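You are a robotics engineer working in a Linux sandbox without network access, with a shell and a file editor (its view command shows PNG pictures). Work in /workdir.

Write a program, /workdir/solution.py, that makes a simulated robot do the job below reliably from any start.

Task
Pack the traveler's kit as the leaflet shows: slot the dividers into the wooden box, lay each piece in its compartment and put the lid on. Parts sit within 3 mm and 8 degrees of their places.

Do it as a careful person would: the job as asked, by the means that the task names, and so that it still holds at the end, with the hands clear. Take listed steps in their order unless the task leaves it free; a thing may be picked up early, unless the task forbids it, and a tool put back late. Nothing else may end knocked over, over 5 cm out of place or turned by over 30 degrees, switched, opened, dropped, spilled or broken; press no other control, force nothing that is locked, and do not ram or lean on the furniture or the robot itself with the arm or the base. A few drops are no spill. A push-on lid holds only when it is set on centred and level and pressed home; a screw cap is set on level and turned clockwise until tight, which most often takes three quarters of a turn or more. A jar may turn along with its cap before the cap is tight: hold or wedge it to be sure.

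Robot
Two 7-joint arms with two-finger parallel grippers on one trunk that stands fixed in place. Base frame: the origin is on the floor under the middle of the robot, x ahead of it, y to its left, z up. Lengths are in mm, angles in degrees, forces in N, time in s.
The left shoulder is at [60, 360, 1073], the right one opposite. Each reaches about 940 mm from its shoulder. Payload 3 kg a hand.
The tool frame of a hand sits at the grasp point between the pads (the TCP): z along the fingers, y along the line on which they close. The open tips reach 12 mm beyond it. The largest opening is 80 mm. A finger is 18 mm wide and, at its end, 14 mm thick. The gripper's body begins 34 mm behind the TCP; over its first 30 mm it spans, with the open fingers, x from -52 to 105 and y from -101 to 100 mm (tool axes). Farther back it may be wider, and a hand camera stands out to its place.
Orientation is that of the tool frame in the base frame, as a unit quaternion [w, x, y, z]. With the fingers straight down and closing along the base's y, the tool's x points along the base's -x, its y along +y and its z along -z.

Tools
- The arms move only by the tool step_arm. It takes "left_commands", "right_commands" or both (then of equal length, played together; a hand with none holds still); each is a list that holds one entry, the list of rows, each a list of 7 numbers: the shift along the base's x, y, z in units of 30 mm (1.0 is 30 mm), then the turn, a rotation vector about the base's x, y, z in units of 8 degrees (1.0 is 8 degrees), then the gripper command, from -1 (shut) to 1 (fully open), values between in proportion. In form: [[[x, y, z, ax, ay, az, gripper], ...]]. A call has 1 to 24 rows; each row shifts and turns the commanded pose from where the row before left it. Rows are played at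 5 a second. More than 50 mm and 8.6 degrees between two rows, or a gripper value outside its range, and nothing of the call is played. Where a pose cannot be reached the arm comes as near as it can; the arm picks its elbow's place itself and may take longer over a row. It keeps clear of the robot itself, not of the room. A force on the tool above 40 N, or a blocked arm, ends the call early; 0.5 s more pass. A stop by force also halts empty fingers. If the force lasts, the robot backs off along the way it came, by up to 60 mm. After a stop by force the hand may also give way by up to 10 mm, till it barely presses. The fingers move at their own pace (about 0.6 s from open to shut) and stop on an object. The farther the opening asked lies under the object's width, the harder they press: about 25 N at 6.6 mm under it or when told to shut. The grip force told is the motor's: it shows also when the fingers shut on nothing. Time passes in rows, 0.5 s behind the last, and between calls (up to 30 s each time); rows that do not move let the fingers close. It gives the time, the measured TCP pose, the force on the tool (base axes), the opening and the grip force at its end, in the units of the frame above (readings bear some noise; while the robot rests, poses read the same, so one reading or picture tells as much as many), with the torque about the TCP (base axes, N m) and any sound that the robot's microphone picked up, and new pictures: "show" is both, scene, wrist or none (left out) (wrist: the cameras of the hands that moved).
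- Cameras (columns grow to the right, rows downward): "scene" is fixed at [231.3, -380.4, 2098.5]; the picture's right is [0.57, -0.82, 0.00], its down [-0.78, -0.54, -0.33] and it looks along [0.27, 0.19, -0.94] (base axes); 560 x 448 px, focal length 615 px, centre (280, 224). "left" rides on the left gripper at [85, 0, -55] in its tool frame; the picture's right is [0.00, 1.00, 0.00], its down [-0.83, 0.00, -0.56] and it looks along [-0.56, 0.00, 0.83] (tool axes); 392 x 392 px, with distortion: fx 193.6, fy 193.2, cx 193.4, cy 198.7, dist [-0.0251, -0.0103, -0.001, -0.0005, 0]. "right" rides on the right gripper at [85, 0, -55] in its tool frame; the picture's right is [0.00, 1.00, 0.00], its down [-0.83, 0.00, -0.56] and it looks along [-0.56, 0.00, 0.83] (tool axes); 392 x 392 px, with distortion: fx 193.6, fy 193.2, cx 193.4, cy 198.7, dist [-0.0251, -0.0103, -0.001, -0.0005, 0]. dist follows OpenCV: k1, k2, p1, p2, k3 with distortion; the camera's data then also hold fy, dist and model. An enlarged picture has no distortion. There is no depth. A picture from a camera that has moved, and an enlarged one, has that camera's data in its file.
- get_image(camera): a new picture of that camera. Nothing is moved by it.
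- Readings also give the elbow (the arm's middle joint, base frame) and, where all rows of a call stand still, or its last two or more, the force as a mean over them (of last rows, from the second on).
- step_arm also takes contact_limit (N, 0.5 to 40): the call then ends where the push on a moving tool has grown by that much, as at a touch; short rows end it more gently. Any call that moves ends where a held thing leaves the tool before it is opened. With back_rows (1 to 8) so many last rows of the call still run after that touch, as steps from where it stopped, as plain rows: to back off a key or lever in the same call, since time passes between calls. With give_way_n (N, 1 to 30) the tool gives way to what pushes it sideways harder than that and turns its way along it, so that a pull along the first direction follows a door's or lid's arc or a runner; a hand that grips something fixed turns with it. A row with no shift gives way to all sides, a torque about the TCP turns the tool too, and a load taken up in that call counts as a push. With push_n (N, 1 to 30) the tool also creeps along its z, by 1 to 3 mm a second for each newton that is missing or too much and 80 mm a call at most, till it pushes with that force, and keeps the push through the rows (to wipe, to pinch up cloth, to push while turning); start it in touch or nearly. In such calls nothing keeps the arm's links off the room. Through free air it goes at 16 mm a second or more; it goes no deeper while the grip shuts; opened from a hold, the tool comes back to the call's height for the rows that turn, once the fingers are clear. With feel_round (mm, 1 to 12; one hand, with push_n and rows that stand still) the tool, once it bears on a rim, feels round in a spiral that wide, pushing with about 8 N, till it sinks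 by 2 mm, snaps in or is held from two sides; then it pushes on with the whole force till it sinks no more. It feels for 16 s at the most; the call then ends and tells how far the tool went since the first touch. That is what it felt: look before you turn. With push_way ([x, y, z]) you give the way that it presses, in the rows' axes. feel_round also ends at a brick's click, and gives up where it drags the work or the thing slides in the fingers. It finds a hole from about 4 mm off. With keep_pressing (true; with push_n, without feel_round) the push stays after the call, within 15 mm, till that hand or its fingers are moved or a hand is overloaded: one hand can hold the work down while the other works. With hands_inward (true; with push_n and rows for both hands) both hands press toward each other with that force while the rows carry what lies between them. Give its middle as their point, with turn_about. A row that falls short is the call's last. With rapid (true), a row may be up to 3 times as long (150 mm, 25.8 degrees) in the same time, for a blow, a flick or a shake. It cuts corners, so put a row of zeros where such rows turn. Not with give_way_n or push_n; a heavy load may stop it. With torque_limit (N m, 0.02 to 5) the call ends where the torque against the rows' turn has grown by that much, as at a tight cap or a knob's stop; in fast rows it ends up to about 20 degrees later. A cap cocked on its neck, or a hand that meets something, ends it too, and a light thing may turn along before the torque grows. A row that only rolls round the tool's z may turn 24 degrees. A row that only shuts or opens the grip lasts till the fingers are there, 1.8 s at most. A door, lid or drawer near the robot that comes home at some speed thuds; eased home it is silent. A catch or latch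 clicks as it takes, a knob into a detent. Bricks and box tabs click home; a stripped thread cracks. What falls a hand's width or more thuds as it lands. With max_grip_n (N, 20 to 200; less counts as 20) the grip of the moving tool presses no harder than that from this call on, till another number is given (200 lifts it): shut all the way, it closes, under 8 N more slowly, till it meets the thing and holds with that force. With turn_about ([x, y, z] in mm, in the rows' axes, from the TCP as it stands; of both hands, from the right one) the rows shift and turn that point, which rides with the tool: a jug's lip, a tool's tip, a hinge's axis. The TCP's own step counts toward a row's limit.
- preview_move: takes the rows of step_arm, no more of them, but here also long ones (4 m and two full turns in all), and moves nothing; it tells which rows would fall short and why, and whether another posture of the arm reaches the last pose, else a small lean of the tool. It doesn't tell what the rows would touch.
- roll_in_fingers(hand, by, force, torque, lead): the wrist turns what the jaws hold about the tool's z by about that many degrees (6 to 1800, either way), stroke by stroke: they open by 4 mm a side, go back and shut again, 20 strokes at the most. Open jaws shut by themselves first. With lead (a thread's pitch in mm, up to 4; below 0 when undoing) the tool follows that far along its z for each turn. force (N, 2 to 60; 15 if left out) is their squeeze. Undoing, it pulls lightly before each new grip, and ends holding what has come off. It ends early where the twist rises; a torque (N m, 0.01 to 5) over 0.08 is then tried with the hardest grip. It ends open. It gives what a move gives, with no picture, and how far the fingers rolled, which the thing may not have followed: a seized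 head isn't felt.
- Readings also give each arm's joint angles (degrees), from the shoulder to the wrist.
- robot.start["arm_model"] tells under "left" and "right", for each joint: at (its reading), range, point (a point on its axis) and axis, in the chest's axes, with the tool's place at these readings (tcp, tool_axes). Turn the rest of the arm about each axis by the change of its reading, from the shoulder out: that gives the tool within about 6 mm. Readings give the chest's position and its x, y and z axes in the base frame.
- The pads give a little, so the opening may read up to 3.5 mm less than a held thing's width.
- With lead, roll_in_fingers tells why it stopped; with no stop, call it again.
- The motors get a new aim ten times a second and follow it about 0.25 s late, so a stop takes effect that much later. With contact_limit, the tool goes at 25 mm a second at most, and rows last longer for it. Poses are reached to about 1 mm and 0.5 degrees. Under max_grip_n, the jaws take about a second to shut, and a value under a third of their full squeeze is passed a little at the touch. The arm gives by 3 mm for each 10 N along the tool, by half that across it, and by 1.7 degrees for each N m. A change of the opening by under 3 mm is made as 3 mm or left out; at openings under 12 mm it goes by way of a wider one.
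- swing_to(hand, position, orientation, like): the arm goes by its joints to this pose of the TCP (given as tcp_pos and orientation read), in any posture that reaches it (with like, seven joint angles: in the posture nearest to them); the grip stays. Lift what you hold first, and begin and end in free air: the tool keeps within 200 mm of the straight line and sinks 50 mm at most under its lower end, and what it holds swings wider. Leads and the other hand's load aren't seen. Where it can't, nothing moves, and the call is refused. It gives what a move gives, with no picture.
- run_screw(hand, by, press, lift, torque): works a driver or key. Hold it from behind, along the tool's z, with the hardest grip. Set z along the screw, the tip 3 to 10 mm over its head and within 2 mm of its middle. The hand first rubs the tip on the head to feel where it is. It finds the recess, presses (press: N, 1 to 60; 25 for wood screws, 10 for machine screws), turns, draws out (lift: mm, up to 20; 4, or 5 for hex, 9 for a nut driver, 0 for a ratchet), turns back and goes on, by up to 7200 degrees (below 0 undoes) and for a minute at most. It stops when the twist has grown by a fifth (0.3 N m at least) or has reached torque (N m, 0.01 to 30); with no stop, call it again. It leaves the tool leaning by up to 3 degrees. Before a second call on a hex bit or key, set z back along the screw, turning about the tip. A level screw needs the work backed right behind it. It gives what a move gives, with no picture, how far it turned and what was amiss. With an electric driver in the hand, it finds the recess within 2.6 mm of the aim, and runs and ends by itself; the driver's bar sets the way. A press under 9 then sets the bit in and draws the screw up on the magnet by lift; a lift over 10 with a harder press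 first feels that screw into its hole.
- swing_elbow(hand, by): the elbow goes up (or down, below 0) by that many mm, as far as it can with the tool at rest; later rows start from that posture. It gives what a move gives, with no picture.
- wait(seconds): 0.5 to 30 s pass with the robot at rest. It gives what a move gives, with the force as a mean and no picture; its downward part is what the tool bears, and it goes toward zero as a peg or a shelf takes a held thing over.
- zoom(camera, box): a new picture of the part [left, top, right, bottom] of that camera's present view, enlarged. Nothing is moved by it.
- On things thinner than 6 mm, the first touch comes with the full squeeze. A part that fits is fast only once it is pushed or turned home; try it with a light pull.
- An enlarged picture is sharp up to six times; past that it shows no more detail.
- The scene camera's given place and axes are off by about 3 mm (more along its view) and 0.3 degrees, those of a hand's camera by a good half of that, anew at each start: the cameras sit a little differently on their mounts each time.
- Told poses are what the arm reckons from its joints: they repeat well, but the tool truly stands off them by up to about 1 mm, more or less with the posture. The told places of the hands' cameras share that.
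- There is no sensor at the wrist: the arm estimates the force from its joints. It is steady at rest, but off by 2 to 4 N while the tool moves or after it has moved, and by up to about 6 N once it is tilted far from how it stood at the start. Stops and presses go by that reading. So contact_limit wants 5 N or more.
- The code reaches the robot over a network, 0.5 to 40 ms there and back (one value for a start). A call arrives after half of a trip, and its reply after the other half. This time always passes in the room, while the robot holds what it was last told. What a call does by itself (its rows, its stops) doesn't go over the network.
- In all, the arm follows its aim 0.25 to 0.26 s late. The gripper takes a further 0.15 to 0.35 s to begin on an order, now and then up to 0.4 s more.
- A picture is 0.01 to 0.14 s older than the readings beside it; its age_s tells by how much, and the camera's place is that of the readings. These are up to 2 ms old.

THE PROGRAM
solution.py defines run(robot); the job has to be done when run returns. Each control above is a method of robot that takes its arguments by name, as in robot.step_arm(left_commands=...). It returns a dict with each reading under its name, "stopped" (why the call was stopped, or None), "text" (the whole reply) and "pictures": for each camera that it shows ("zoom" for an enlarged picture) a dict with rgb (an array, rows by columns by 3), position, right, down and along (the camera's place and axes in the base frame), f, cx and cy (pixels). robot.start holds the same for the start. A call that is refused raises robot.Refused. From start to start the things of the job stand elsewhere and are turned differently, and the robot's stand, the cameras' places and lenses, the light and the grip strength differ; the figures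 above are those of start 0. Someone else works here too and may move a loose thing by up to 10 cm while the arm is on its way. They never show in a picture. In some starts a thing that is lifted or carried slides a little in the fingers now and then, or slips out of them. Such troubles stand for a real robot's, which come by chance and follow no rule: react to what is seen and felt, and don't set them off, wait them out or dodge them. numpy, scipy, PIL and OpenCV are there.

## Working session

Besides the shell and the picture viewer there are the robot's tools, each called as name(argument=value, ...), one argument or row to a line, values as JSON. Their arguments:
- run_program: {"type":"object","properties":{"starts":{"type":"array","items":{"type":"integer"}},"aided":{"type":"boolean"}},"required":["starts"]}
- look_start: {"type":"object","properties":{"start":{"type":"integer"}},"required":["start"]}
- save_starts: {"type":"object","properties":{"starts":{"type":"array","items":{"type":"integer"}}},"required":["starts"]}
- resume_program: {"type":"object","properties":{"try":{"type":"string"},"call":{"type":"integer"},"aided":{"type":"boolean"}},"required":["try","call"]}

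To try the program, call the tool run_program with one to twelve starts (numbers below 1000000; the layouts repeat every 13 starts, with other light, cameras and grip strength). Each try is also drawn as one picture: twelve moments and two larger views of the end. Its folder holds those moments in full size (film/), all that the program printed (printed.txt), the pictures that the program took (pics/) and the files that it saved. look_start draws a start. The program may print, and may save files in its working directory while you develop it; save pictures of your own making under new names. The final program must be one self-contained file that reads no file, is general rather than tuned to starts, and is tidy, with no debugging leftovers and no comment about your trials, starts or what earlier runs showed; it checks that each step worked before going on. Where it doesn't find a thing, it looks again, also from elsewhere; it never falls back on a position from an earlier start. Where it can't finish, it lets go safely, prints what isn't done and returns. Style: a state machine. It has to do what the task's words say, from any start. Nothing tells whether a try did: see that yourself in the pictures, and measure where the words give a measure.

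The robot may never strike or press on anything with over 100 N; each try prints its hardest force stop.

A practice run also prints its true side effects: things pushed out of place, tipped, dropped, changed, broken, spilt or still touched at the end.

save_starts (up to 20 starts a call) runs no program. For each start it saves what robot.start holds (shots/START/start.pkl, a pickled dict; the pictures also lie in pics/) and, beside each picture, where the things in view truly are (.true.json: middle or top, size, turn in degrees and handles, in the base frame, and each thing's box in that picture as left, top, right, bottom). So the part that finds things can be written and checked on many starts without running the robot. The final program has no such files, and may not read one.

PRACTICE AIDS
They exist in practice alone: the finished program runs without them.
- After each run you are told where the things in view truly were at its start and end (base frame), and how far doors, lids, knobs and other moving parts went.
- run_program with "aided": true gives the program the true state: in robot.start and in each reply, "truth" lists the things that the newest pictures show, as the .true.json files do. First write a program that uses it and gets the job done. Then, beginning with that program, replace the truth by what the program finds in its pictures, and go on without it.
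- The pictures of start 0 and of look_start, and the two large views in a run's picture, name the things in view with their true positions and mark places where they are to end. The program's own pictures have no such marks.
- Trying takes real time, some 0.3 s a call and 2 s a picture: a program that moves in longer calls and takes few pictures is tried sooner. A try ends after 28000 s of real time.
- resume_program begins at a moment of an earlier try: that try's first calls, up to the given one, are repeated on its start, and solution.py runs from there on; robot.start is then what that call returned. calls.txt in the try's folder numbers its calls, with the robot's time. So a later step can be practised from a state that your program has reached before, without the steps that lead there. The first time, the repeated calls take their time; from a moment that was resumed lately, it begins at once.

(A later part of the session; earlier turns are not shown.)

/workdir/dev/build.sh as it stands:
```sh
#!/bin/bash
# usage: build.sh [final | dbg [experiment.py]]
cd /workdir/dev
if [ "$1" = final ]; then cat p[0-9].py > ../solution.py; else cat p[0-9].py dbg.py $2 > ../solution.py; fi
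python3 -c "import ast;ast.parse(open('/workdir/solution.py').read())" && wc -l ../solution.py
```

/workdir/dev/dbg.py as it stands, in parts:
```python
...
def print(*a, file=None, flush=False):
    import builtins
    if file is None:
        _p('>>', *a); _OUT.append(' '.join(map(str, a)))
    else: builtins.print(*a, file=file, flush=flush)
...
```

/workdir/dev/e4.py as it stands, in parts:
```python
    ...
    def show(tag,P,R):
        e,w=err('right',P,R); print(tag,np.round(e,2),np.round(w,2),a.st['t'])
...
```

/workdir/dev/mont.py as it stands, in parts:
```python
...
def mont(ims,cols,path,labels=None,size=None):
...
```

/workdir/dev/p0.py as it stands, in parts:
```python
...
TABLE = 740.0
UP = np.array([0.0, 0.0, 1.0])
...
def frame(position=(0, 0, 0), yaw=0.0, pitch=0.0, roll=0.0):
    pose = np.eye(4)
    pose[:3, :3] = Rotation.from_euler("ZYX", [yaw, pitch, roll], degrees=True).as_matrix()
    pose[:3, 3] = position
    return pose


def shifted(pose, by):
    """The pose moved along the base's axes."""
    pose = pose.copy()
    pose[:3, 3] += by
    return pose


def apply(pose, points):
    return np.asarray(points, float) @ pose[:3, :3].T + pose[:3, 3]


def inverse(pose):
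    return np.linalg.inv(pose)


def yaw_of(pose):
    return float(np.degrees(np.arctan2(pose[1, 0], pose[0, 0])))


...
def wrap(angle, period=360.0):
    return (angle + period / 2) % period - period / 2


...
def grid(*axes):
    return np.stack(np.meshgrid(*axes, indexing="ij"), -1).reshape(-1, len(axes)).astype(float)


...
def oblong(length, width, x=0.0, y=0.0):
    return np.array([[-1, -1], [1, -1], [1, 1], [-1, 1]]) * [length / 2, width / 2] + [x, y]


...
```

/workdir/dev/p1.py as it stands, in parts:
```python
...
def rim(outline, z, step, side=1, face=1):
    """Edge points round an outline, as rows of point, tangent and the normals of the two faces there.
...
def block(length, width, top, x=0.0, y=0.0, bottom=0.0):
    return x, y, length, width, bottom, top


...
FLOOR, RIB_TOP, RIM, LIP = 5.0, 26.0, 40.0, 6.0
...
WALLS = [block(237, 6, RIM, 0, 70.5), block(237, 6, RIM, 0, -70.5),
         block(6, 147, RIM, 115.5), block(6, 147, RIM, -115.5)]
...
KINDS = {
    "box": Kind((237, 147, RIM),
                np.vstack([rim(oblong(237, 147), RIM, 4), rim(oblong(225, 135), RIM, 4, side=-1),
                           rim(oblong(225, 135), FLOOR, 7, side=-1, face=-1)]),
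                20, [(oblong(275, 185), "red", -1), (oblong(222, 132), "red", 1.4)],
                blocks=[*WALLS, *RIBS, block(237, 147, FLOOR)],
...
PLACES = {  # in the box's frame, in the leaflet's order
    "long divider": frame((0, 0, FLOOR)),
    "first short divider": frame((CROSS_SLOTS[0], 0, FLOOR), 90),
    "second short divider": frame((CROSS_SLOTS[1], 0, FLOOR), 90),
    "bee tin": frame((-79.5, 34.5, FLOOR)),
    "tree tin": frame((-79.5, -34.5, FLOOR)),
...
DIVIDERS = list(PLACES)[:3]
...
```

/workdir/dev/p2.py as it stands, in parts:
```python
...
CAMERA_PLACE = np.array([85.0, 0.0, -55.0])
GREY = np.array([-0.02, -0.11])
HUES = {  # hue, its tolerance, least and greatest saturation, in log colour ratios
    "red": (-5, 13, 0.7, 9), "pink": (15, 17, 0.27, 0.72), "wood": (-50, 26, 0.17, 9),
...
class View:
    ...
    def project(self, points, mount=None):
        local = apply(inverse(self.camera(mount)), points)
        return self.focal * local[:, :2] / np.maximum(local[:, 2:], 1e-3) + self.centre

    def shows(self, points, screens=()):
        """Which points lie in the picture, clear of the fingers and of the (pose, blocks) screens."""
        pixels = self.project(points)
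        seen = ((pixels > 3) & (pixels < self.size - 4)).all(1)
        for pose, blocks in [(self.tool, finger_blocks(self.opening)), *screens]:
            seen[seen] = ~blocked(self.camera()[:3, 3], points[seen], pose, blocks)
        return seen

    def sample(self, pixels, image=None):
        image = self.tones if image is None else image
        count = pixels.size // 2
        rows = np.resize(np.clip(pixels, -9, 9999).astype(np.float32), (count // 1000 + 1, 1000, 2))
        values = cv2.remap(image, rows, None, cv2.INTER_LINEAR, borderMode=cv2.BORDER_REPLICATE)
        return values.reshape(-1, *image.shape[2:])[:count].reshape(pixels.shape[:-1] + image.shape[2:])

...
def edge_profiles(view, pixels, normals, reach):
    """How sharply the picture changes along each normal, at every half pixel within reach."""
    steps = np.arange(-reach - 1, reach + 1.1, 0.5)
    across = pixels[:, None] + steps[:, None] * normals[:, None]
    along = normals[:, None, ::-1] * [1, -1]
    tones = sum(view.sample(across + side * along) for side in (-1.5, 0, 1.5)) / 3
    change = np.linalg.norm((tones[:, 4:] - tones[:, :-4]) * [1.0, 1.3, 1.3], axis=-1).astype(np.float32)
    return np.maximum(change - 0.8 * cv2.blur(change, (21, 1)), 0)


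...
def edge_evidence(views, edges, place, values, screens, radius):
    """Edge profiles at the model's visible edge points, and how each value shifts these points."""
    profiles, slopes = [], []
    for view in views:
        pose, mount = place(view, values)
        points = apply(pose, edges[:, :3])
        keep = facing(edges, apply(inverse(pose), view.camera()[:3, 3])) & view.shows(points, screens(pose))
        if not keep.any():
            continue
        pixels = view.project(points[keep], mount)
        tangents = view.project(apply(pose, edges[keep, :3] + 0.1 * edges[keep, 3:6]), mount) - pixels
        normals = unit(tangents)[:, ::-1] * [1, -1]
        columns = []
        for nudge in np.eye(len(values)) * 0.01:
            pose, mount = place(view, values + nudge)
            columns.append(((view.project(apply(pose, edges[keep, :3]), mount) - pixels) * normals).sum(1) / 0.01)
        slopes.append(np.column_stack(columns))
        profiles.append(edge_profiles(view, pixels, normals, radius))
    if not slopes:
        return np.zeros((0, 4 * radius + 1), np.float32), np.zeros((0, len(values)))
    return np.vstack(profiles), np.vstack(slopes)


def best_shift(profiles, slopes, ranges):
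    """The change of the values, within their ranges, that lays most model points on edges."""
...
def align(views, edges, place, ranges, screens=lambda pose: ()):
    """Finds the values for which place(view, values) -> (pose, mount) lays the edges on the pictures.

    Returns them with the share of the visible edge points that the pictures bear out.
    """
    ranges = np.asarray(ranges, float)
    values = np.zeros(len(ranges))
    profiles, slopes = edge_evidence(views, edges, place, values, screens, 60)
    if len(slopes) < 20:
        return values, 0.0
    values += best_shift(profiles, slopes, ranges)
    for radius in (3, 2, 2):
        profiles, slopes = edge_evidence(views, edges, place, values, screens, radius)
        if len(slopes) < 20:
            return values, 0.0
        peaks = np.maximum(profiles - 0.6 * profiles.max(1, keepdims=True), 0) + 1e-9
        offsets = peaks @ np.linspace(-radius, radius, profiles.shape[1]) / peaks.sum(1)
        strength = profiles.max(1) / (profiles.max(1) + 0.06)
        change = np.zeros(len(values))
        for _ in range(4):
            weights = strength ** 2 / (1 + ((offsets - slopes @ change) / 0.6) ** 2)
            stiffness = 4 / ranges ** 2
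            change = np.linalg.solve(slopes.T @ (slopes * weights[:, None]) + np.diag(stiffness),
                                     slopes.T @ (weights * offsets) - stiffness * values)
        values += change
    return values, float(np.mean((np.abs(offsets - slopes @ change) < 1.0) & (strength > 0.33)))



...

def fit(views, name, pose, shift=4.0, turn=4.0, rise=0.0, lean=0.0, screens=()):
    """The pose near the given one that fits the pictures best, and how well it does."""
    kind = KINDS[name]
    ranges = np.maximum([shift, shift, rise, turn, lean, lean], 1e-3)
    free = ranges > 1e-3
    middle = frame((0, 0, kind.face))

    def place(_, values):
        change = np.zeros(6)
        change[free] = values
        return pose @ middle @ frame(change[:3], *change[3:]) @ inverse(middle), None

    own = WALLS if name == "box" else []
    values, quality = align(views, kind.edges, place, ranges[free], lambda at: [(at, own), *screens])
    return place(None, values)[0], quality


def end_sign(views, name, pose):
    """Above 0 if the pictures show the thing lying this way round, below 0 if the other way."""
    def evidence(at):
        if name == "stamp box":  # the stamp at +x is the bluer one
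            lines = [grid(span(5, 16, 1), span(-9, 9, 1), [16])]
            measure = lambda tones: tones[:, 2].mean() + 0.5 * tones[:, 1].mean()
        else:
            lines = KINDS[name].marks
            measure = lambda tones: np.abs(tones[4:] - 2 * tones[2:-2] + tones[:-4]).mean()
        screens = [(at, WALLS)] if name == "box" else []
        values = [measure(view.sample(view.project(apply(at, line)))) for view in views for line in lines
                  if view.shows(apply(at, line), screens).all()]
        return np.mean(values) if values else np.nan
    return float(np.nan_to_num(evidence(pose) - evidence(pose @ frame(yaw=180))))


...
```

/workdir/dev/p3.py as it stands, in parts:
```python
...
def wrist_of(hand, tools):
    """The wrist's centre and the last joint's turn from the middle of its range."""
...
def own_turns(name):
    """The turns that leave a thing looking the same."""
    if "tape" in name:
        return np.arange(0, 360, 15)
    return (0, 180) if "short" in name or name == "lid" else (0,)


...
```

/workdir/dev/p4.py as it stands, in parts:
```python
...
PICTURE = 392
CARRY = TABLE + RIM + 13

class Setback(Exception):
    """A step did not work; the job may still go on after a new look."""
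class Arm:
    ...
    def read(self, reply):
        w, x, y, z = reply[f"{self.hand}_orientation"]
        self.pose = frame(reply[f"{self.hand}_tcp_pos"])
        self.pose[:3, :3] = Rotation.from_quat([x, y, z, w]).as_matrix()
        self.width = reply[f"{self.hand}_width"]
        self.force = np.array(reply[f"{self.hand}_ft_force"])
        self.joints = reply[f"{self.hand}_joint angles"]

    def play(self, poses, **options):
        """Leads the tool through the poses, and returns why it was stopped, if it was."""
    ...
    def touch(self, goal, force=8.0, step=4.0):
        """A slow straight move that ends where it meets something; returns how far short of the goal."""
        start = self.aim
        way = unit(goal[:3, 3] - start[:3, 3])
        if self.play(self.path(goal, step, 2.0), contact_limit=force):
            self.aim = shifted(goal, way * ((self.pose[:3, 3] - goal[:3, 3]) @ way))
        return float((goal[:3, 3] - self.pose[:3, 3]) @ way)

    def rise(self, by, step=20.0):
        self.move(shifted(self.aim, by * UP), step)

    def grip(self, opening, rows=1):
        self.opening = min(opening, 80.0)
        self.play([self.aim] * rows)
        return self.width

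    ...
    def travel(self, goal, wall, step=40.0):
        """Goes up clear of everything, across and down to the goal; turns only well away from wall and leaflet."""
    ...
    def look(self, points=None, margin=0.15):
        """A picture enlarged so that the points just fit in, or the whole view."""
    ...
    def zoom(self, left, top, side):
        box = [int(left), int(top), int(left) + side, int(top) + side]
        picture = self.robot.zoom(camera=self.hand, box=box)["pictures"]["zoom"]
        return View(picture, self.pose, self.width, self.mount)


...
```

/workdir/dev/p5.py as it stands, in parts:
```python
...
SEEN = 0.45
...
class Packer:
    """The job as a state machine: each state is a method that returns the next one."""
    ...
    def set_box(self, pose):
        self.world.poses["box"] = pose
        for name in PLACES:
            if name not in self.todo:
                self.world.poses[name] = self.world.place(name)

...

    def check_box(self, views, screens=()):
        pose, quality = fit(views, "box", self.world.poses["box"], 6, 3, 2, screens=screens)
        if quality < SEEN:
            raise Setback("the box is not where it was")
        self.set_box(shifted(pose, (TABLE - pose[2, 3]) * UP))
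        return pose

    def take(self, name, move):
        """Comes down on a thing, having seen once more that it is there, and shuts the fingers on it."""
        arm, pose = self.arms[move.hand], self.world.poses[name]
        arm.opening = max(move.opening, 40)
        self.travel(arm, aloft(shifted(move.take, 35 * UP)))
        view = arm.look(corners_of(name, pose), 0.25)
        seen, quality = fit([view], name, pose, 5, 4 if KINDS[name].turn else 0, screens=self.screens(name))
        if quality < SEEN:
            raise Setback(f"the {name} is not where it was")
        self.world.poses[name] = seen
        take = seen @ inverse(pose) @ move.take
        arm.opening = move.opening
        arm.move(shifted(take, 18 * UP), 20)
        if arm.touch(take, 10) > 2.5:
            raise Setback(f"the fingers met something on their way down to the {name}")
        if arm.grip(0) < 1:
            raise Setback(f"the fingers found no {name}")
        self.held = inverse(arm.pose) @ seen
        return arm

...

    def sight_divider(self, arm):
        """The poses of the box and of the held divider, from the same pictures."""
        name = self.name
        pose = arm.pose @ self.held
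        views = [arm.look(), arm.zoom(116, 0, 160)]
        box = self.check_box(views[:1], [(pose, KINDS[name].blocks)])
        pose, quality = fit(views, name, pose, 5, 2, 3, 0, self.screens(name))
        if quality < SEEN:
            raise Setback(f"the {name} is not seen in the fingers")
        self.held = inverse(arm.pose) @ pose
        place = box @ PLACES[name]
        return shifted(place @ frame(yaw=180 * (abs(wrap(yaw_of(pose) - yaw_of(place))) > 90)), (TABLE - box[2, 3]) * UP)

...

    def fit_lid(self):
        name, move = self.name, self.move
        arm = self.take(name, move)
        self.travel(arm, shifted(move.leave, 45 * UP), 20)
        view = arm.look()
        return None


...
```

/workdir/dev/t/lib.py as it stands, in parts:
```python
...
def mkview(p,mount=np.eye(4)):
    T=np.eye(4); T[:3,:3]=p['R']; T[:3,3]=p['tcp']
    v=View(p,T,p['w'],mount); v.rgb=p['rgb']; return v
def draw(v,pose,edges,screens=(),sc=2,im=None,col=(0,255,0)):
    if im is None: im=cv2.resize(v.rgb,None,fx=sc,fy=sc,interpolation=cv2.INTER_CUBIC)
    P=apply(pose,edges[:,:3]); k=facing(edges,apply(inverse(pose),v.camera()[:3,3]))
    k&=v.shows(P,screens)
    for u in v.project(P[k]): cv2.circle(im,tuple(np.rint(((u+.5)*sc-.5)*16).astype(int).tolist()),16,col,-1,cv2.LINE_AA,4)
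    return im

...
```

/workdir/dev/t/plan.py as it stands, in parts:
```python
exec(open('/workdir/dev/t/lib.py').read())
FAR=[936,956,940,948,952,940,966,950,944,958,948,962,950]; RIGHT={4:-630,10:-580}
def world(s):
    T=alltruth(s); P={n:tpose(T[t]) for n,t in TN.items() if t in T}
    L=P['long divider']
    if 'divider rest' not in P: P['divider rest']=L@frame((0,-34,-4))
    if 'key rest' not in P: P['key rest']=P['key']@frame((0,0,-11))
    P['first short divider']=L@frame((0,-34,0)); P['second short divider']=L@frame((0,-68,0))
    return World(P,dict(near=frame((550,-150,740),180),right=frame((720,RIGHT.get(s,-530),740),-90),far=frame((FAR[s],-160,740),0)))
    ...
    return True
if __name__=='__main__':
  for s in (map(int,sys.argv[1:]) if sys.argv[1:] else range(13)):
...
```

View /workdir/runs/010_start0/film.png

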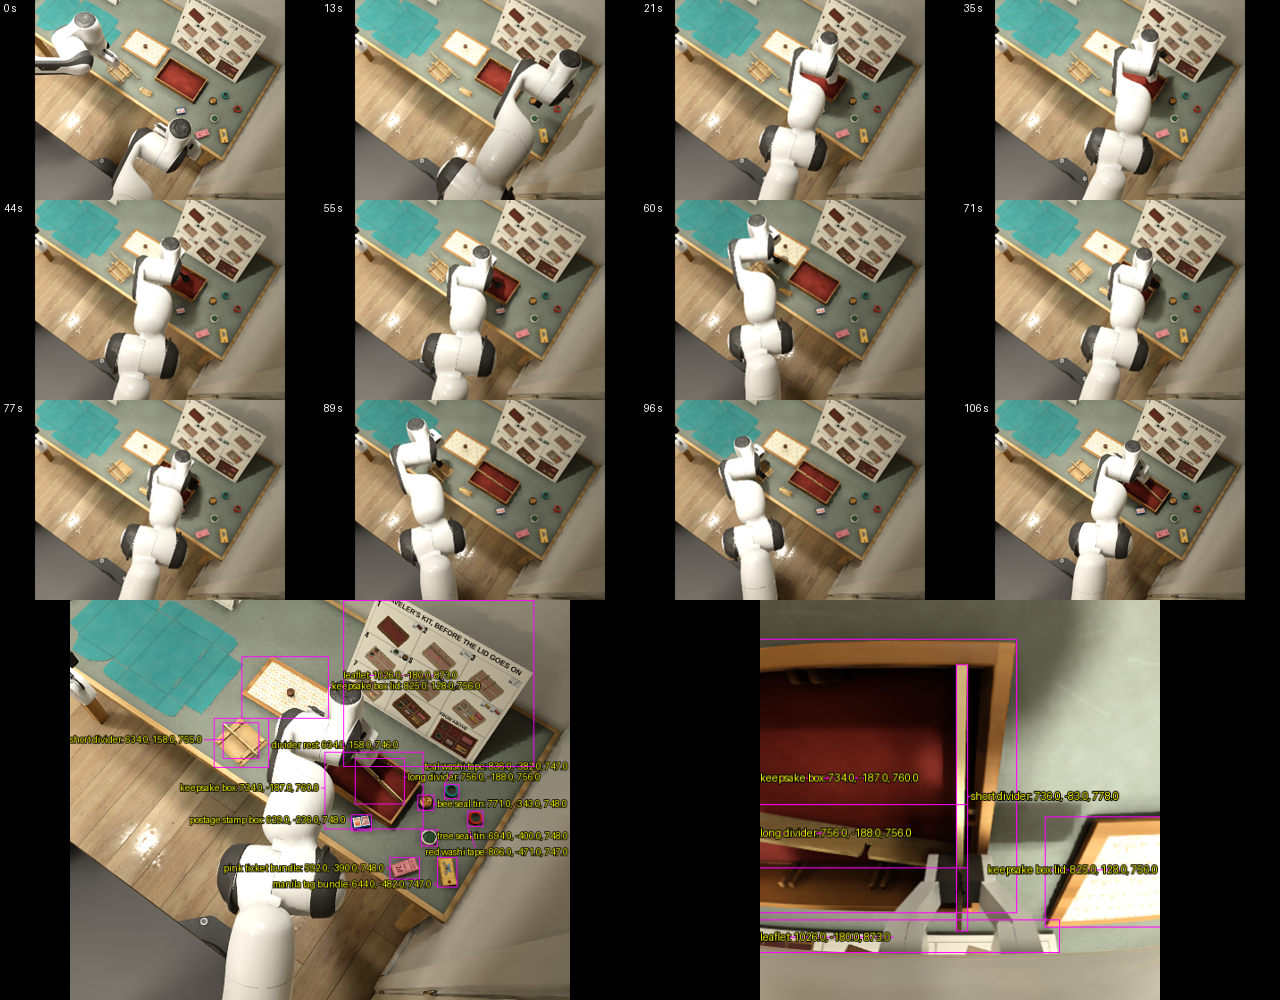

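```bash
cd /workdir; cat dev/t/lib.py; cat dev/mont.py
```

```text
import sys,pickle,glob,time; sys.path.insert(0,'/workdir/dev')
exec(''.join(open(f).read() for f in sorted(glob.glob('/workdir/dev/p[0-9].py'))))
from layouts import truth
from mont import mont
def mkview(p,mount=np.eye(4)):
    T=np.eye(4); T[:3,:3]=p['R']; T[:3,3]=p['tcp']
    v=View(p,T,p['w'],mount); v.rgb=p['rgb']; return v
def draw(v,pose,edges,screens=(),sc=2,im=None,col=(0,255,0)):
    if im is None: im=cv2.resize(v.rgb,None,fx=sc,fy=sc,interpolation=cv2.INTER_CUBIC)
    P=apply(pose,edges[:,:3]); k=facing(edges,apply(inverse(pose),v.camera()[:3,3]))
    k&=v.shows(P,screens)
    for u in v.project(P[k]): cv2.circle(im,tuple(np.rint(((u+.5)*sc-.5)*16).astype(int).tolist()),16,col,-1,cv2.LINE_AA,4)
    return im

TN={'box':'keepsake box','lid':'keepsake box lid','divider rest':'divider rest','key rest':'key rest','long divider':'long divider','bee tin':'bee seal tin','tree tin':'tree seal tin','teal tape':'teal washi tape','stamp box':'postage stamp box','pink tickets':'pink ticket bundle','manila tags':'manila tag bundle','red tape':'red washi tape','key':'little brass key'}
def alltruth(s):
    T={}
    for k in (s%13,s%13+13):
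        if k<20: T.update(truth(k))
    o=glob.glob(f'/workdir/runs/008_start{s%13}/out.pkl')
    if o:
        for p in pickle.load(open(o[0],'rb'))['survey']:
            for t in p['truth']:
                if 'short' not in t['name'] and 'size' in t: T.setdefault(t['name'],t)
    return T
def tpose(t): return frame([*t['centre'][:2],t['foot_top_z'][0]],t['yaw'])
import cv2,numpy as np
def mont(ims,cols,path,labels=None,size=None):
    L=[]
    for i,im in enumerate(ims):
        im=np.ascontiguousarray(im).copy()
        if im.ndim==2: im=np.dstack([im]*3)
        im=np.clip(im,0,255).astype(np.uint8)
        if size: im=cv2.resize(im,size if isinstance(size,tuple) else (size,size),interpolation=cv2.INTER_AREA)
        if labels: cv2.putText(im,str(labels[i]),(3,14),0,.45,(255,255,0),1)
        L.append(im)
    h=max(i.shape[0] for i in L); w=max(i.shape[1] for i in L)
    rows=(len(L)+cols-1)//cols; M=np.zeros((rows*h,cols*w,3),np.uint8)
    for i,im in enumerate(L): M[i//cols*h:i//cols*h+im.shape[0],i%cols*w:i%cols*w+im.shape[1]]=im
    cv2.imwrite(path if path.startswith('/') else '/workdir/view/'+path,M[...,::-1])
```

```bash
cd /workdir; cat > dev/t/show.py <<'E'
# usage: show.py RUN fitids(f12) / picids(p3) ... [-s size] [-c cols]
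exec(open('/workdir/dev/t/lib.py').read())
def loadrun(r):
    d=glob.glob(f'/workdir/runs/{r}*')[0]
    L=pickle.load(open(d+'/log.pkl','rb'))
    for p in L['pics']: p['rgb']=cv2.imdecode(p['png'],1)
    return L
if __name__=='__main__':
    a=sys.argv[2:]; size=448; cols=3
    if '-s' in a: i=a.index('-s'); size=int(a[i+1]); del a[i:i+2]
    if '-c' in a: i=a.index('-c'); cols=int(a[i+1]); del a[i:i+2]
    L=loadrun(sys.argv[1]); ims=[];lab=[]
    for x in a:
        if x[0]=='p': ims.append(L['pics'][int(x[1:])]['rgb']); lab.append(x)
        else:
            im={}
            for y in x[1:].split('+'):
                f=L['fits'][int(y)]
                for vi in f['views']:
                    v=mkview(L['pics'][vi],f['mount'])
                    im[vi]=draw(v,f['out'],KINDS[f['name']].edges,[(f['out'],WALLS)] if f['name']=='box' else [],im=im.get(vi))
            for vi in im: ims.append(im[vi]); lab.append(f'{x} p{vi}')
    ims=[(255*(i/255.)**0.7) for i in ims]
    mont(ims,cols,'a.png',lab,size)
E
python3 dev/t/show.py 010 f19+20 f21+22 f23 f27 -s 500
```

```text
(no output)
```

View /workdir/view/a.png

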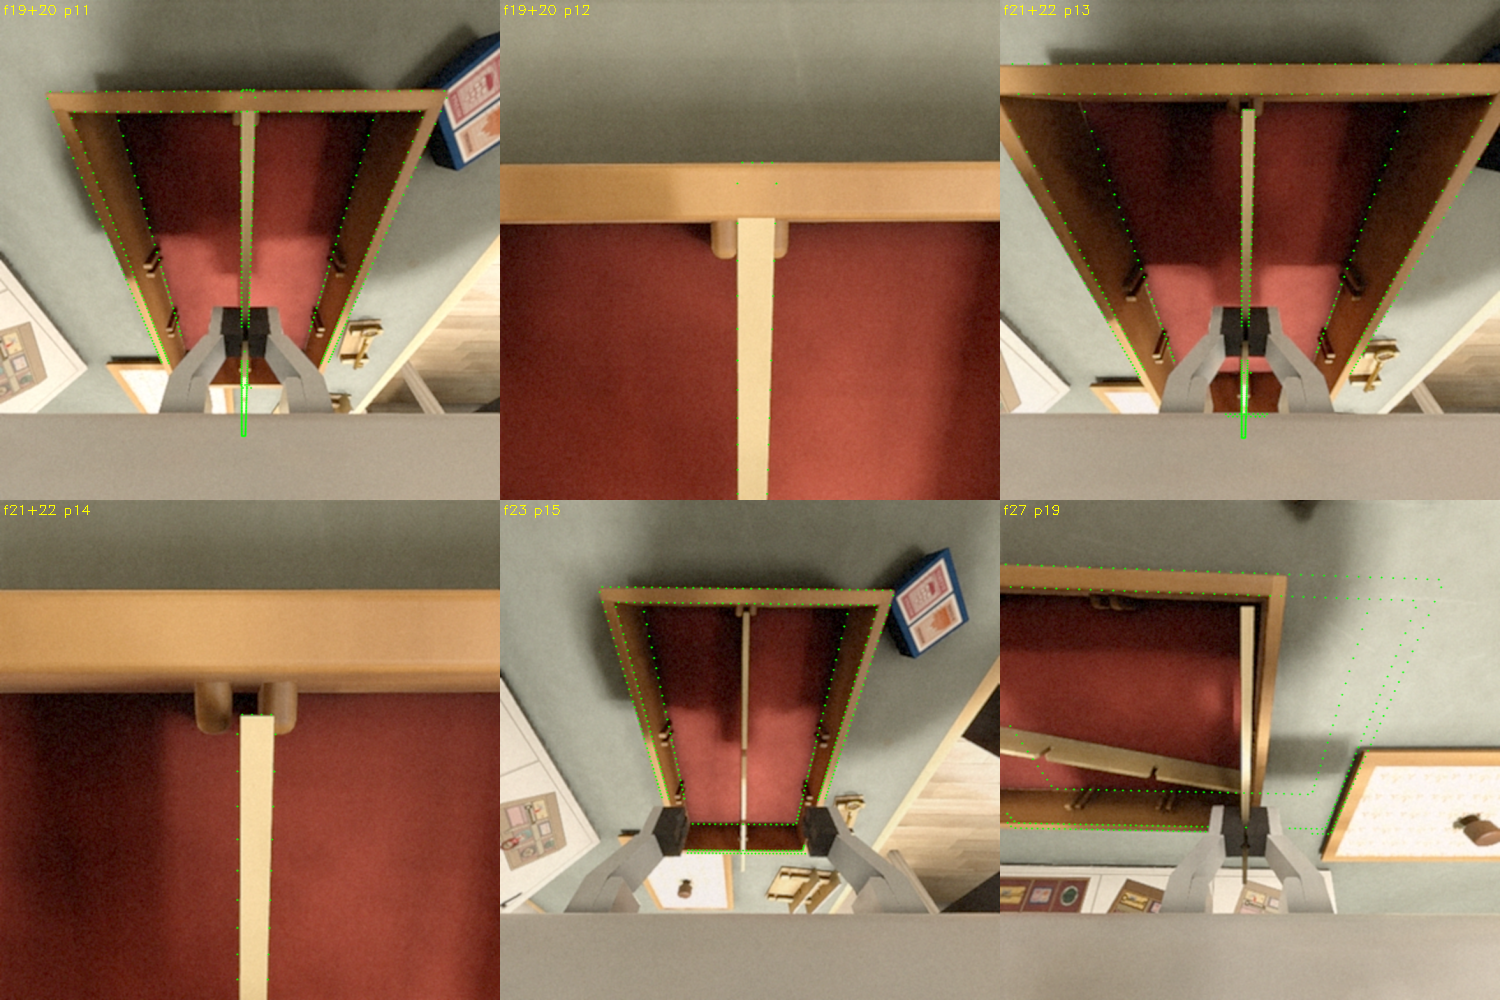

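```bash
cd /workdir; python3 dev/t/show.py 010 f15 f16 -s 750 -c 2
```

```text
(no output)
```

View /workdir/view/a.png

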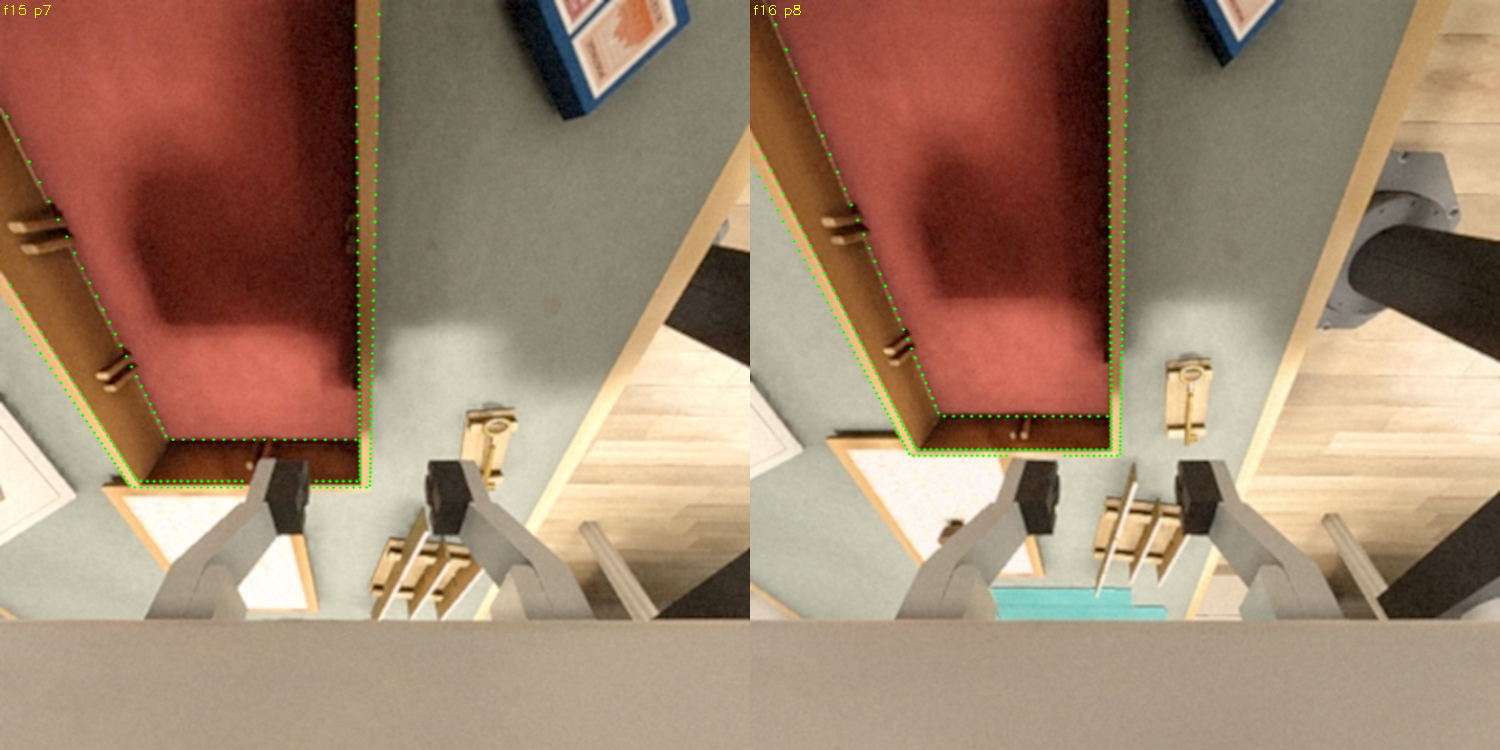

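```bash
cd /workdir; cat > dev/t/wid.py <<'E'
exec(open('/workdir/dev/t/show.py').read().split("if __name__")[0])
L=loadrun(sys.argv[1])
def widths(v,pose,xs):
    out=[]
    for x in xs:
        ys=np.arange(-4,4.001,0.02); P=apply(pose,grid(np.linspace(x-1,x+1,9),ys,[22]))
        if not v.shows(P).all(): continue
        px=v.project(P)
        g=v.sample(px,(v.rgb.astype(np.float32).mean(2))).reshape(9,-1).mean(0)
        res=[]
        for gg in (np.log(g+12),g,g**2.2):
            d=np.gradient(gg); e=[]
            for s in (1,-1):
                m=(s*ys<0); w=np.maximum(s*d*m,0); w=np.maximum(w-0.3*w.max(),0); e.append((w*ys).sum()/w.sum())
            res.append(round(e[1]-e[0],2))
        out.append((x,res,round((e[0]+e[1])/2,2)))
    return out
for fi,vi,key_,xs in [(18,10,'out',(105,80,50,10)),(20,12,'init',(108,100,90,80,70)),(28,20,'init',(-60,-50,60,50))]:
    f=L['fits'][fi]; v=mkview(L['pics'][vi],f['mount']); print(fi,round(v.focal)); 
    for o in widths(v,f[key_],xs): print('  ',o)
E
python3 dev/t/wid.py 010
```

```text
18 176
   (105, [np.float64(3.67), np.float64(3.2), np.float64(2.84)], np.float64(-0.46))
   (80, [np.float64(3.87), np.float64(3.21), np.float64(2.75)], np.float64(-0.39))
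   (50, [np.float64(4.01), np.float64(3.41), np.float64(2.77)], np.float64(-0.35))
   (10, [np.float64(3.89), np.float64(3.44), np.float64(2.89)], np.float64(-0.36))
20 444
   (108, [np.float64(3.22), np.float64(3.15), np.float64(3.08)], np.float64(-0.55))
   (100, [np.float64(3.23), np.float64(3.16), np.float64(3.08)], np.float64(-0.53))
   (90, [np.float64(3.25), np.float64(3.17), np.float64(3.07)], np.float64(-0.5))
28 444
   (-60, [np.float64(3.04), np.float64(2.88), np.float64(2.77)], np.float64(-0.51))
   (-50, [np.float64(2.99), np.float64(2.89), np.float64(2.78)], np.float64(-0.51))
```

```bash
cd /workdir; python3 - <<'E'
import re
s=open('dev/p2.py').read()
s=s.replace('''    """How sharply the picture changes along each normal, at every half pixel within reach."""''','''    """How sharply the picture changes along each normal, and its brightness, at every half pixel within reach."""''')
s=s.replace('''    return np.maximum(change - 0.8 * cv2.blur(change, (21, 1)), 0)
''','''    return np.stack([np.maximum(change - 0.8 * cv2.blur(change, (21, 1)), 0), tones[:, 2:-2, 0], change], -1)
''')
s=s.replace("return np.zeros((0, 4 * radius + 1), np.float32), np.zeros((0, len(values)))","return np.zeros(0), np.zeros(0)")
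s=s.replace("values += best_shift(profiles, slopes, ranges)","values += best_shift(profiles[..., 0], slopes, ranges)")
old=s[s.index("        peaks = np.maximum(profiles - 0.6"):s.index("        change = np.zeros(len(values))")]
s=s.replace(old,'''        sharpness, light, change = profiles.transpose(2, 0, 1)
        strength = sharpness.max(1) / (sharpness.max(1) + 0.06)
        change = change * np.exp(GAMMA * (light - light[:, :1]))  # in log tones an edge shifts to its dark side
        peaks = np.maximum(change - 0.7 * change.max(1, keepdims=True), 0) + 1e-9
        offsets = peaks @ np.linspace(-radius, radius, peaks.shape[1]) / peaks.sum(1)
''')
s=s.replace('''    return values, float(np.mean((np.abs(offsets - slopes @ change) < 1.0) & (strength > 0.33)))

''','''    borne = (np.abs(offsets - slopes @ change) < 1.0) & (strength > 0.33)
    stakes = slopes[:, :2] ** 2
    return values, float(min(borne.mean(), 1.5 * (borne @ stakes / stakes.sum(0)).min()))
''')
s=s.replace('GREY = np.array([-0.02, -0.11])','GREY = np.array([-0.02, -0.11])\nGAMMA = 1.5')
open('dev/p2.py','w').write(s)
E
cat > dev/t/refit.py <<'E'
exec(open('/workdir/dev/t/show.py').read().split("if __name__")[0])
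TN['first short divider']=TN['second short divider']='short divider'
def terr(L,f,pose):
    name=f['name']; c=apply(pose,(0,0,KINDS[name].size[2]/2))
    T=[t for t in (L['pics'][f['views'][-1]]['truth'] or []) if t['name']==TN.get(name) and 'size' in t]
    if not T: return None
    t=min(T,key=lambda t:np.linalg.norm(c-t['centre'])); return np.r_[c-t['centre'],wrap(yaw_of(pose)-t['yaw'],180)]
def refit(L,i):
    f=L['fits'][i]; vs=[mkview(L['pics'][v],f['mount']) for v in f['views']]
    return (fit if f['kind']=='fit' else identify)(vs,f['name'],f['init'],*f['a'],**f['k'])
if __name__=='__main__':
    L=loadrun(sys.argv[1]); print({p['rgb'].shape for p in L['pics']})
    for i,f in enumerate(L['fits']):
        if len(sys.argv)>2 and str(i) not in sys.argv[2:]: continue
        o,q=refit(L,i); a,b=terr(L,f,f['out']),terr(L,f,o)
        print(i,f['name'][:12],'q %.2f->%.2f'%(f['q'],q),'' if a is None else (a.round(1).tolist(),b.round(1).tolist()))
E
python3 dev/t/refit.py 010
```

```text
{(392, 392, 3)}
0 box q 0.73->0.87 ([0.3, -1.4, -1.4, -0.1], [-0.0, -1.1, -0.7, -0.2])
1 box q 0.96->0.96 ([0.2, -0.7, -1.1, 0.3], [-0.1, -0.5, -0.4, 0.3])
2 box q 0.86->0.92 ([-1.1, -1.4, -1.6, 0.2], [-1.3, -1.3, -0.9, 0.2])
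3 box q 0.86->0.96 ([-0.6, -2.9, -2.0, 0.2], [-0.5, -2.8, -1.4, 0.2])
4 lid q 0.83->1.00 ([1.2, -0.2, -10.5, 0.2], [2.3, 0.6, -10.5, 0.0])
5 divider rest q 0.71->0.74 
6 pink tickets q 0.70->0.80 ([0.9, -1.9, 0.0, -1.4], [0.8, -1.8, 0.0, -1.3])
7 stamp box q 0.58->0.59 ([0.9, -1.6, 0.0, -0.0], [0.8, -1.7, 0.0, -0.1])
8 teal tape q 0.54->0.82 ([1.6, -2.9, 0.5, -89.0], [2.4, -2.0, 0.5, -89.0])
9 red tape q 0.54->0.66 ([1.7, -2.3, 0.5, 8.0], [2.3, -2.0, 0.5, 8.0])
10 tree tin q 0.77->0.86 ([0.5, -1.8, 0.0, 73.0], [0.6, -2.2, 0.0, 73.0])
11 manila tags q 0.73->0.69 ([1.3, -2.6, 0.5, 0.8], [1.0, -1.9, 0.5, 0.6])
12 key rest q 0.75->0.80 
13 bee tin q 0.57->0.57 ([2.3, -2.2, 0.0, -51.0], [3.1, -2.3, 0.0, -51.0])
14 long divider q 0.77->0.90 ([0.2, -1.1, 0.0, 0.0], [0.2, -0.9, 0.0, -0.1])
15 box q 0.68->0.86 ([0.5, -4.3, -0.5, 0.1], [0.1, -6.4, 0.3, 0.2])
16 box q 0.74->0.78 ([-0.1, -2.6, 0.0, 0.1], [-0.1, -5.5, 0.0, 0.1])
17 long divider q 0.78->0.92 ([0.0, -1.3, 0.0, -0.0], [-0.0, -1.1, 0.0, -0.1])
18 long divider q 0.87->0.98 ([-0.1, -1.3, 0.0, 0.0], [-0.3, -1.1, 0.0, -0.1])
19 box q 0.83->0.93 ([-0.7, -1.2, 0.1, 0.1], [-0.8, -1.2, 0.4, 0.1])
20 long divider q 0.69->0.76 ([0.4, -3.9, 4.0, -0.2], [0.2, -4.1, 1.4, -0.2])
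21 box q 0.74->0.77 ([-0.5, -1.3, 0.2, 0.2], [-0.5, -1.2, 0.6, 0.1])
22 long divider q 0.52->0.76 ([0.7, -1.0, 2.0, -0.1], [0.4, -1.0, -1.1, 0.0])
23 box q 0.71->0.80 ([-0.2, -1.1, -0.4, 0.1], [-0.3, -0.7, 0.4, 0.0])
24 long divider q 0.66->0.38 ([-0.0, -5.3, -18.1, -0.5], [-0.5, -4.5, -18.0, 0.2])
25 first short  q 0.75->0.95 ([0.7, -1.3, 0.0, 0.0], [0.6, -1.1, 0.0, -0.1])
26 first short  q 0.65->1.00 ([-0.1, -1.4, 0.0, 0.1], [-0.4, -1.2, 0.0, -0.1])
27 box q 0.50->0.41 ([0.9, 54.2, 0.3, 0.5], [1.0, 53.7, 0.7, 0.6])
28 first short  q 0.84->0.97 ([-0.8, -1.5, 4.9, -0.1], [-0.8, -1.4, 1.6, -0.0])
29 box q 0.44->0.26 ([1.4, 50.2, -0.1, 1.0], [1.0, 49.5, 0.7, 0.7])
```

```bash
cd /workdir; python3 - <<'E'
s=open('dev/p2.py').read()
old=s[s.index("def fit(views"):s.index("def end_sign")]
new='''def box_model(fittings):
    """The edges and blocks of the box with these dividers in it."""
    edges, blocks = [KINDS["box"].edges], list(WALLS)
    for name in fittings:
        place, length = PLACES[name], KINDS[name].size[0]
        top = rim(oblong(length, 3), 22, 4).reshape(-1, 4, 3) @ place[:3, :3].T
        edges.append(top.reshape(-1, 12) + np.pad(place[:3, 3], (0, 9)))
        blocks.append(block(*np.abs(place[:2, :2] @ (length, 3)), FLOOR + 22, *place[:2, 3]))
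    return np.vstack(edges), blocks


def fit(views, name, pose, shift=4.0, turn=4.0, rise=0.0, lean=0.0, screens=(), fittings=()):
    """The pose near the given one that fits the pictures best, and how well it does.

    shift and lean may be pairs: along and across the thing, and lengthwise and sideways.
    """
    edges, own = box_model(fittings) if name == "box" else (KINDS[name].edges, [])
    ranges = np.array([*np.broadcast_to(shift, 2), rise, turn, *np.broadcast_to(lean, 2)], float)
    middle = frame((0, 0, KINDS[name].face))

    def place(_, values):
        change = np.zeros(6)
        change[ranges > 0] = values
        return pose @ middle @ frame(change[:3], *change[3:]) @ inverse(middle), None

    values, quality = align(views, edges, place, ranges[ranges > 0], lambda at: [(at, own), *screens])
    return place(None, values)[0], quality


'''
s=s.replace(old,new)
open('dev/p2.py','w').write(s)
s=open('dev/p4.py').read()
s=s.replace("CARRY = TABLE + RIM + 13","CARRY = TABLE + RIM + 24")
open('dev/p4.py','w').write(s)
s=open('dev/p5.py').read()
old=s[s.index("    def sight_divider"):s.index("    def fit_lid")]
new='''    def tool_for(self, place, height, turn=0.0):
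        """The tool's pose with the held thing so high over its place, and turned."""
        return place @ frame((0, 0, height), turn) @ inverse(self.held)

    def place_of_held(self, tool):
        """The held thing's place, the way round that lies nearest with the tool at that pose."""
        places = [self.world.place(self.name) @ frame(yaw=yaw) for yaw in own_turns(self.name)]
        return min(places, key=lambda place: abs(wrap(yaw_of(place) - yaw_of(tool @ self.held))))

    def sight_divider(self, arm):
        """Measures the box, and how the divider sits in the fingers, against the box's plain floor."""
        name, pose = self.name, arm.pose @ self.held
        views = [arm.look(), arm.zoom(160, 20, 70), arm.zoom(135, 100, 130)]
        self.check_box(views[:1], [(pose, KINDS[name].blocks)])
        pose, quality = fit(views, name, pose, (7, 1.5), 1, 5, (5, 0))
        if quality < SEEN:
            raise Setback(f"the {name} is not seen in the fingers")
        self.held = inverse(arm.pose) @ pose

    def slot(self):
        name, move = self.name, self.move
        arm = self.take(name, move)
        arm.rise(15, 5)
        skew = (20 if name == "long divider" else 26) * np.sign(wrist_of("right", move.leave)[1])
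        self.travel(arm, self.tool_for(self.place_of_held(move.leave), 62, skew) @ frame((-22, 0, 0)), 25)
        self.sight_divider(arm)
        place = self.place_of_held(move.leave)
        arm.move(self.tool_for(place, 46, skew), 10, 4)
        arm.touch(self.tool_for(place, 28, skew), 6)
        arm.play([self.tool_for(place, 28, skew * share) for share in np.linspace(0.95, 0, 12) ** 1.5])
        self.check_box([arm.look()], [(arm.pose @ self.held, KINDS[name].blocks)])
        place = self.place_of_held(move.leave)
        self.lower_divider(arm, place)
        arm.grip(16)
        self.todo.remove(name)
        self.set_box(self.world.poses["box"])
        arm.rise(25)
        return self.verify

    def lower_divider(self, arm, place):
        arm.move(self.tool_for(place, 26))
        ends = apply(inverse(place) @ arm.pose @ self.held, grid(np.array([-0.5, 0.5]) * KINDS[self.name].size[0], [0], [0]))
        short = arm.touch(self.tool_for(place, -4), 9, 3) - 4
        print(self.name[:6], "ends", ends[:, 1:].round(2).tolist(), "short %.1f" % short)
        return short

'''
s=s.replace(old,new)
old=s[s.index("    def check_box"):s.index("    def take")]
new='''    def check_box(self, views, screens=()):
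        fittings = [name for name in DIVIDERS if name not in self.todo]
        pose, quality = fit(views, "box", self.world.poses["box"], 6, 3, 2, screens=screens, fittings=fittings)
        if quality < 0.55:
            raise Setback("the box is not where it was")
        self.set_box(shifted(pose, (TABLE - pose[2, 3]) * UP))
        return pose

'''
s=s.replace(old,new)
open('dev/p5.py','w').write(s)
E
cat > dev/x1.py <<'E'

_ld = Packer.lower_divider
def _ld2(s, arm, place):
    r = _ld(s, arm, place)
    if s.name != 'second short divider':
      for off in (0.8, 1.4, 2.0):
        if r > 3: break
        arm.move(s.tool_for(place, 26), 5)
        s.check_box([arm.look()], [(arm.pose @ s.held, KINDS[s.name].blocks)])
        place = s.place_of_held(s.move.leave)
        print('off', off)
        r = _ld(s, arm, place @ frame((0, off, 0)))
        arm.zoom(160,20,70)
      if r > 3:
        arm.move(s.tool_for(place, 26), 5); r = _ld(s, arm, place)
    return r
Packer.lower_divider = _ld2
E
dev/build.sh dbg x1.py
```

```text
1476 ../solution.py
```

run_program(
  starts=[0],
  aided=true,
)

```text
start 0: the program ran to its end; ended at 72 s after 50 calls; force stops 0; side effects: kb long is still touched; picture: runs/011_start0/film.png
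truly, at the start (base frame, mm): keepsake box middle [772.0, -143.0, 760.0], turned -89.0 degrees; long divider middle [668.0, 153.0, 755.0], turned -99.0 degrees; short divider middle [601.0, 164.0, 755.0], turned -99.0 degrees; short divider middle [634.0, 158.0, 755.0], turned -99.0 degrees; bee seal tin middle [771.0, -343.0, 748.0], turned 51.0 degrees; tree seal tin middle [694.0, -400.0, 748.0], turned 107.0 degrees; teal washi tape middle [836.0, -382.0, 747.0], turned -91.0 degrees; postage stamp box middle [629.0, -236.0, 748.0], turned -45.0 degrees; pink ticket bundle middle [592.0, -390.0, 748.0], turned 144.0 degrees; manila tag bundle middle [644.0, -482.0, 747.0], turned 40.0 degrees; red washi tape middle [806.0, -471.0, 747.0], turned -8.0 degrees; little brass key middle [615.0, -28.0, 753.0], turned -84.0 degrees; keepsake box lid middle [825.0, 128.0, 756.0], turned -89.0 degrees; divider rest middle [634.0, 158.0, 746.0], turned -99.0 degrees; key rest middle [613.0, -27.0, 745.0], turned -84.0 degrees; teal box left front ear middle [607.0, 387.0, 741.0], turned to -0.0 degrees (shut 90.0, open 0.0)
truly, at the end (base frame, mm): keepsake box middle [740.0, -119.0, 760.0], turned -89.0 degrees; long divider middle [748.0, -103.0, 814.0], turned -109.0 degrees; short divider middle [601.0, 164.0, 755.0], turned -99.0 degrees; short divider middle [634.0, 158.0, 755.0], turned -99.0 degrees; bee seal tin middle [771.0, -343.0, 748.0], turned 51.0 degrees; tree seal tin middle [694.0, -400.0, 748.0], turned 107.0 degrees; teal washi tape middle [836.0, -382.0, 747.0], turned -91.0 degrees; postage stamp box middle [629.0, -236.0, 748.0], turned -45.0 degrees; pink ticket bundle middle [592.0, -390.0, 748.0], turned 144.0 degrees; manila tag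 bundle middle [644.0, -482.0, 747.0], turned 40.0 degrees; red washi tape middle [806.0, -471.0, 747.0], turned -8.0 degrees; little brass key middle [615.0, -28.0, 753.0], turned -84.0 degrees; keepsake box lid middle [825.0, 128.0, 756.0], turned -89.0 degrees; key rest middle [613.0, -27.0, 745.0], turned -84.0 degrees; leaflet middle [1026.0, -180.0, 873.0], turned -91.0 degrees; divider rest middle [634.0, 158.0, 746.0], turned -99.0 degrees
truly, parts that move: teal box left front ear turns from 90 (shut) to 0 (open) degrees: -0 at the start, -0 to -0 on the way, -0 at the end; teal box left side turns from 90 (shut) to 0 (open) degrees: 0 at the start, 0 to 0 on the way, 0 at the end; teal box left back ear turns from 90 (shut) to 0 (open) degrees: 0 at the start, 0 to 0 on the way, 0 at the end; teal box inner wall turns from 90 (shut) to 0 (open) degrees: -0 at the start, -0 to -0 on the way, -0 at the end
! 72 the long divider is not seen in the fingers
ment') or _run)(_Spy(robot))
         ~~~~~~~~~~~~~~~~~~~~~~~~~~~~~~~~~~~~~^^^^^^^^^^^^^
  File "solution.py", line 1367, in run
    state = state()
  File "solution.py", line 1445, in g
    try: return f(s)
                ~^^^
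  File "solution.py", line 1334, in slot
    self.sight_divider(arm)
    ~~~~~~~~~~~~~~~~~~^^^^^
  File "solution.py", line 1325, in sight_divider
    raise Setback(f"the {name} is not seen in the fingers")
<run_path>.Setback: the long divider is not seen in the fingers

pics 14 cpu 9
```

```bash
cd /workdir; cut -c1-170 runs/011_start0/log.txt | grep -B8 SETBACK; n=$(grep -o 'fit[0-9]*' runs/011_start0/log.txt | grep -v '^fit$' | tail -1 | tr -d fit); python3 dev/t/show.py 011 f$n -s 450
```

```text
  62.9 #42 step_ r n3 [664.2, 126.5, 784.9] yaw 80.9 lean 0.1 w 15.8 F [-1.4, -1.0, 0.4] q [36, 65, 4, 58, -4, 57, -40]   
  64.6 #43 step_ r n6 [663.8, 126.3, 766.6] yaw 80.9 lean 0.1 w 15.8 F [0.7, -0.2, 1.4] q [36, 67, 4, 57, -5, 56, -40] {'contact_limit': 10}  
  65.8 #44 step_ r n1 [663.9, 126.3, 766.6] yaw 80.9 lean 0.1 w 2.7 F [0.6, -0.3, 1.4] q [36, 67, 4, 57, -5, 56, -40]   
  67.1 #45 step_ r n4 [664.0, 126.4, 781.4] yaw 80.9 lean 0.1 w 2.7 F [-0.2, -1.8, -0.8] q [36, 65, 4, 58, -5, 57, -40]   
  68.2 #46 step_ r n3 [663.9, 126.5, 828.4] yaw 80.9 lean 0.2 w 2.7 F [0.4, -1.0, -0.4] q [36, 60, 5, 60, -5, 60, -40]   
  71.5 #47 step_ r n14 [739.4, -128.3, 829.2] yaw 71.0 lean 0.2 w 2.7 F [-0.4, 0.6, -0.2] q [18, 47, 1, 84, 0, 49, -52]   
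  71.5   fit19 box v[11] q0.86 [ 740.2 -120.1  740.1] -88.9/0.0 moved [-4.2 -0.2  0.1] 0.0 err [ 0.2 -1.1  0.1] 0.1 tilt 0
  71.5   fit20 long divider v[11, 12, 13] q0.32 [ 747.7 -105.2  802.6] -109.0/4.8 moved [ 1.6  0.4 -3.9] 0.0 err [-0.  -1.3 -0.4] 0.0 tilt 4
  71.5 SETBACK the long divider is not seen in the fingers
```

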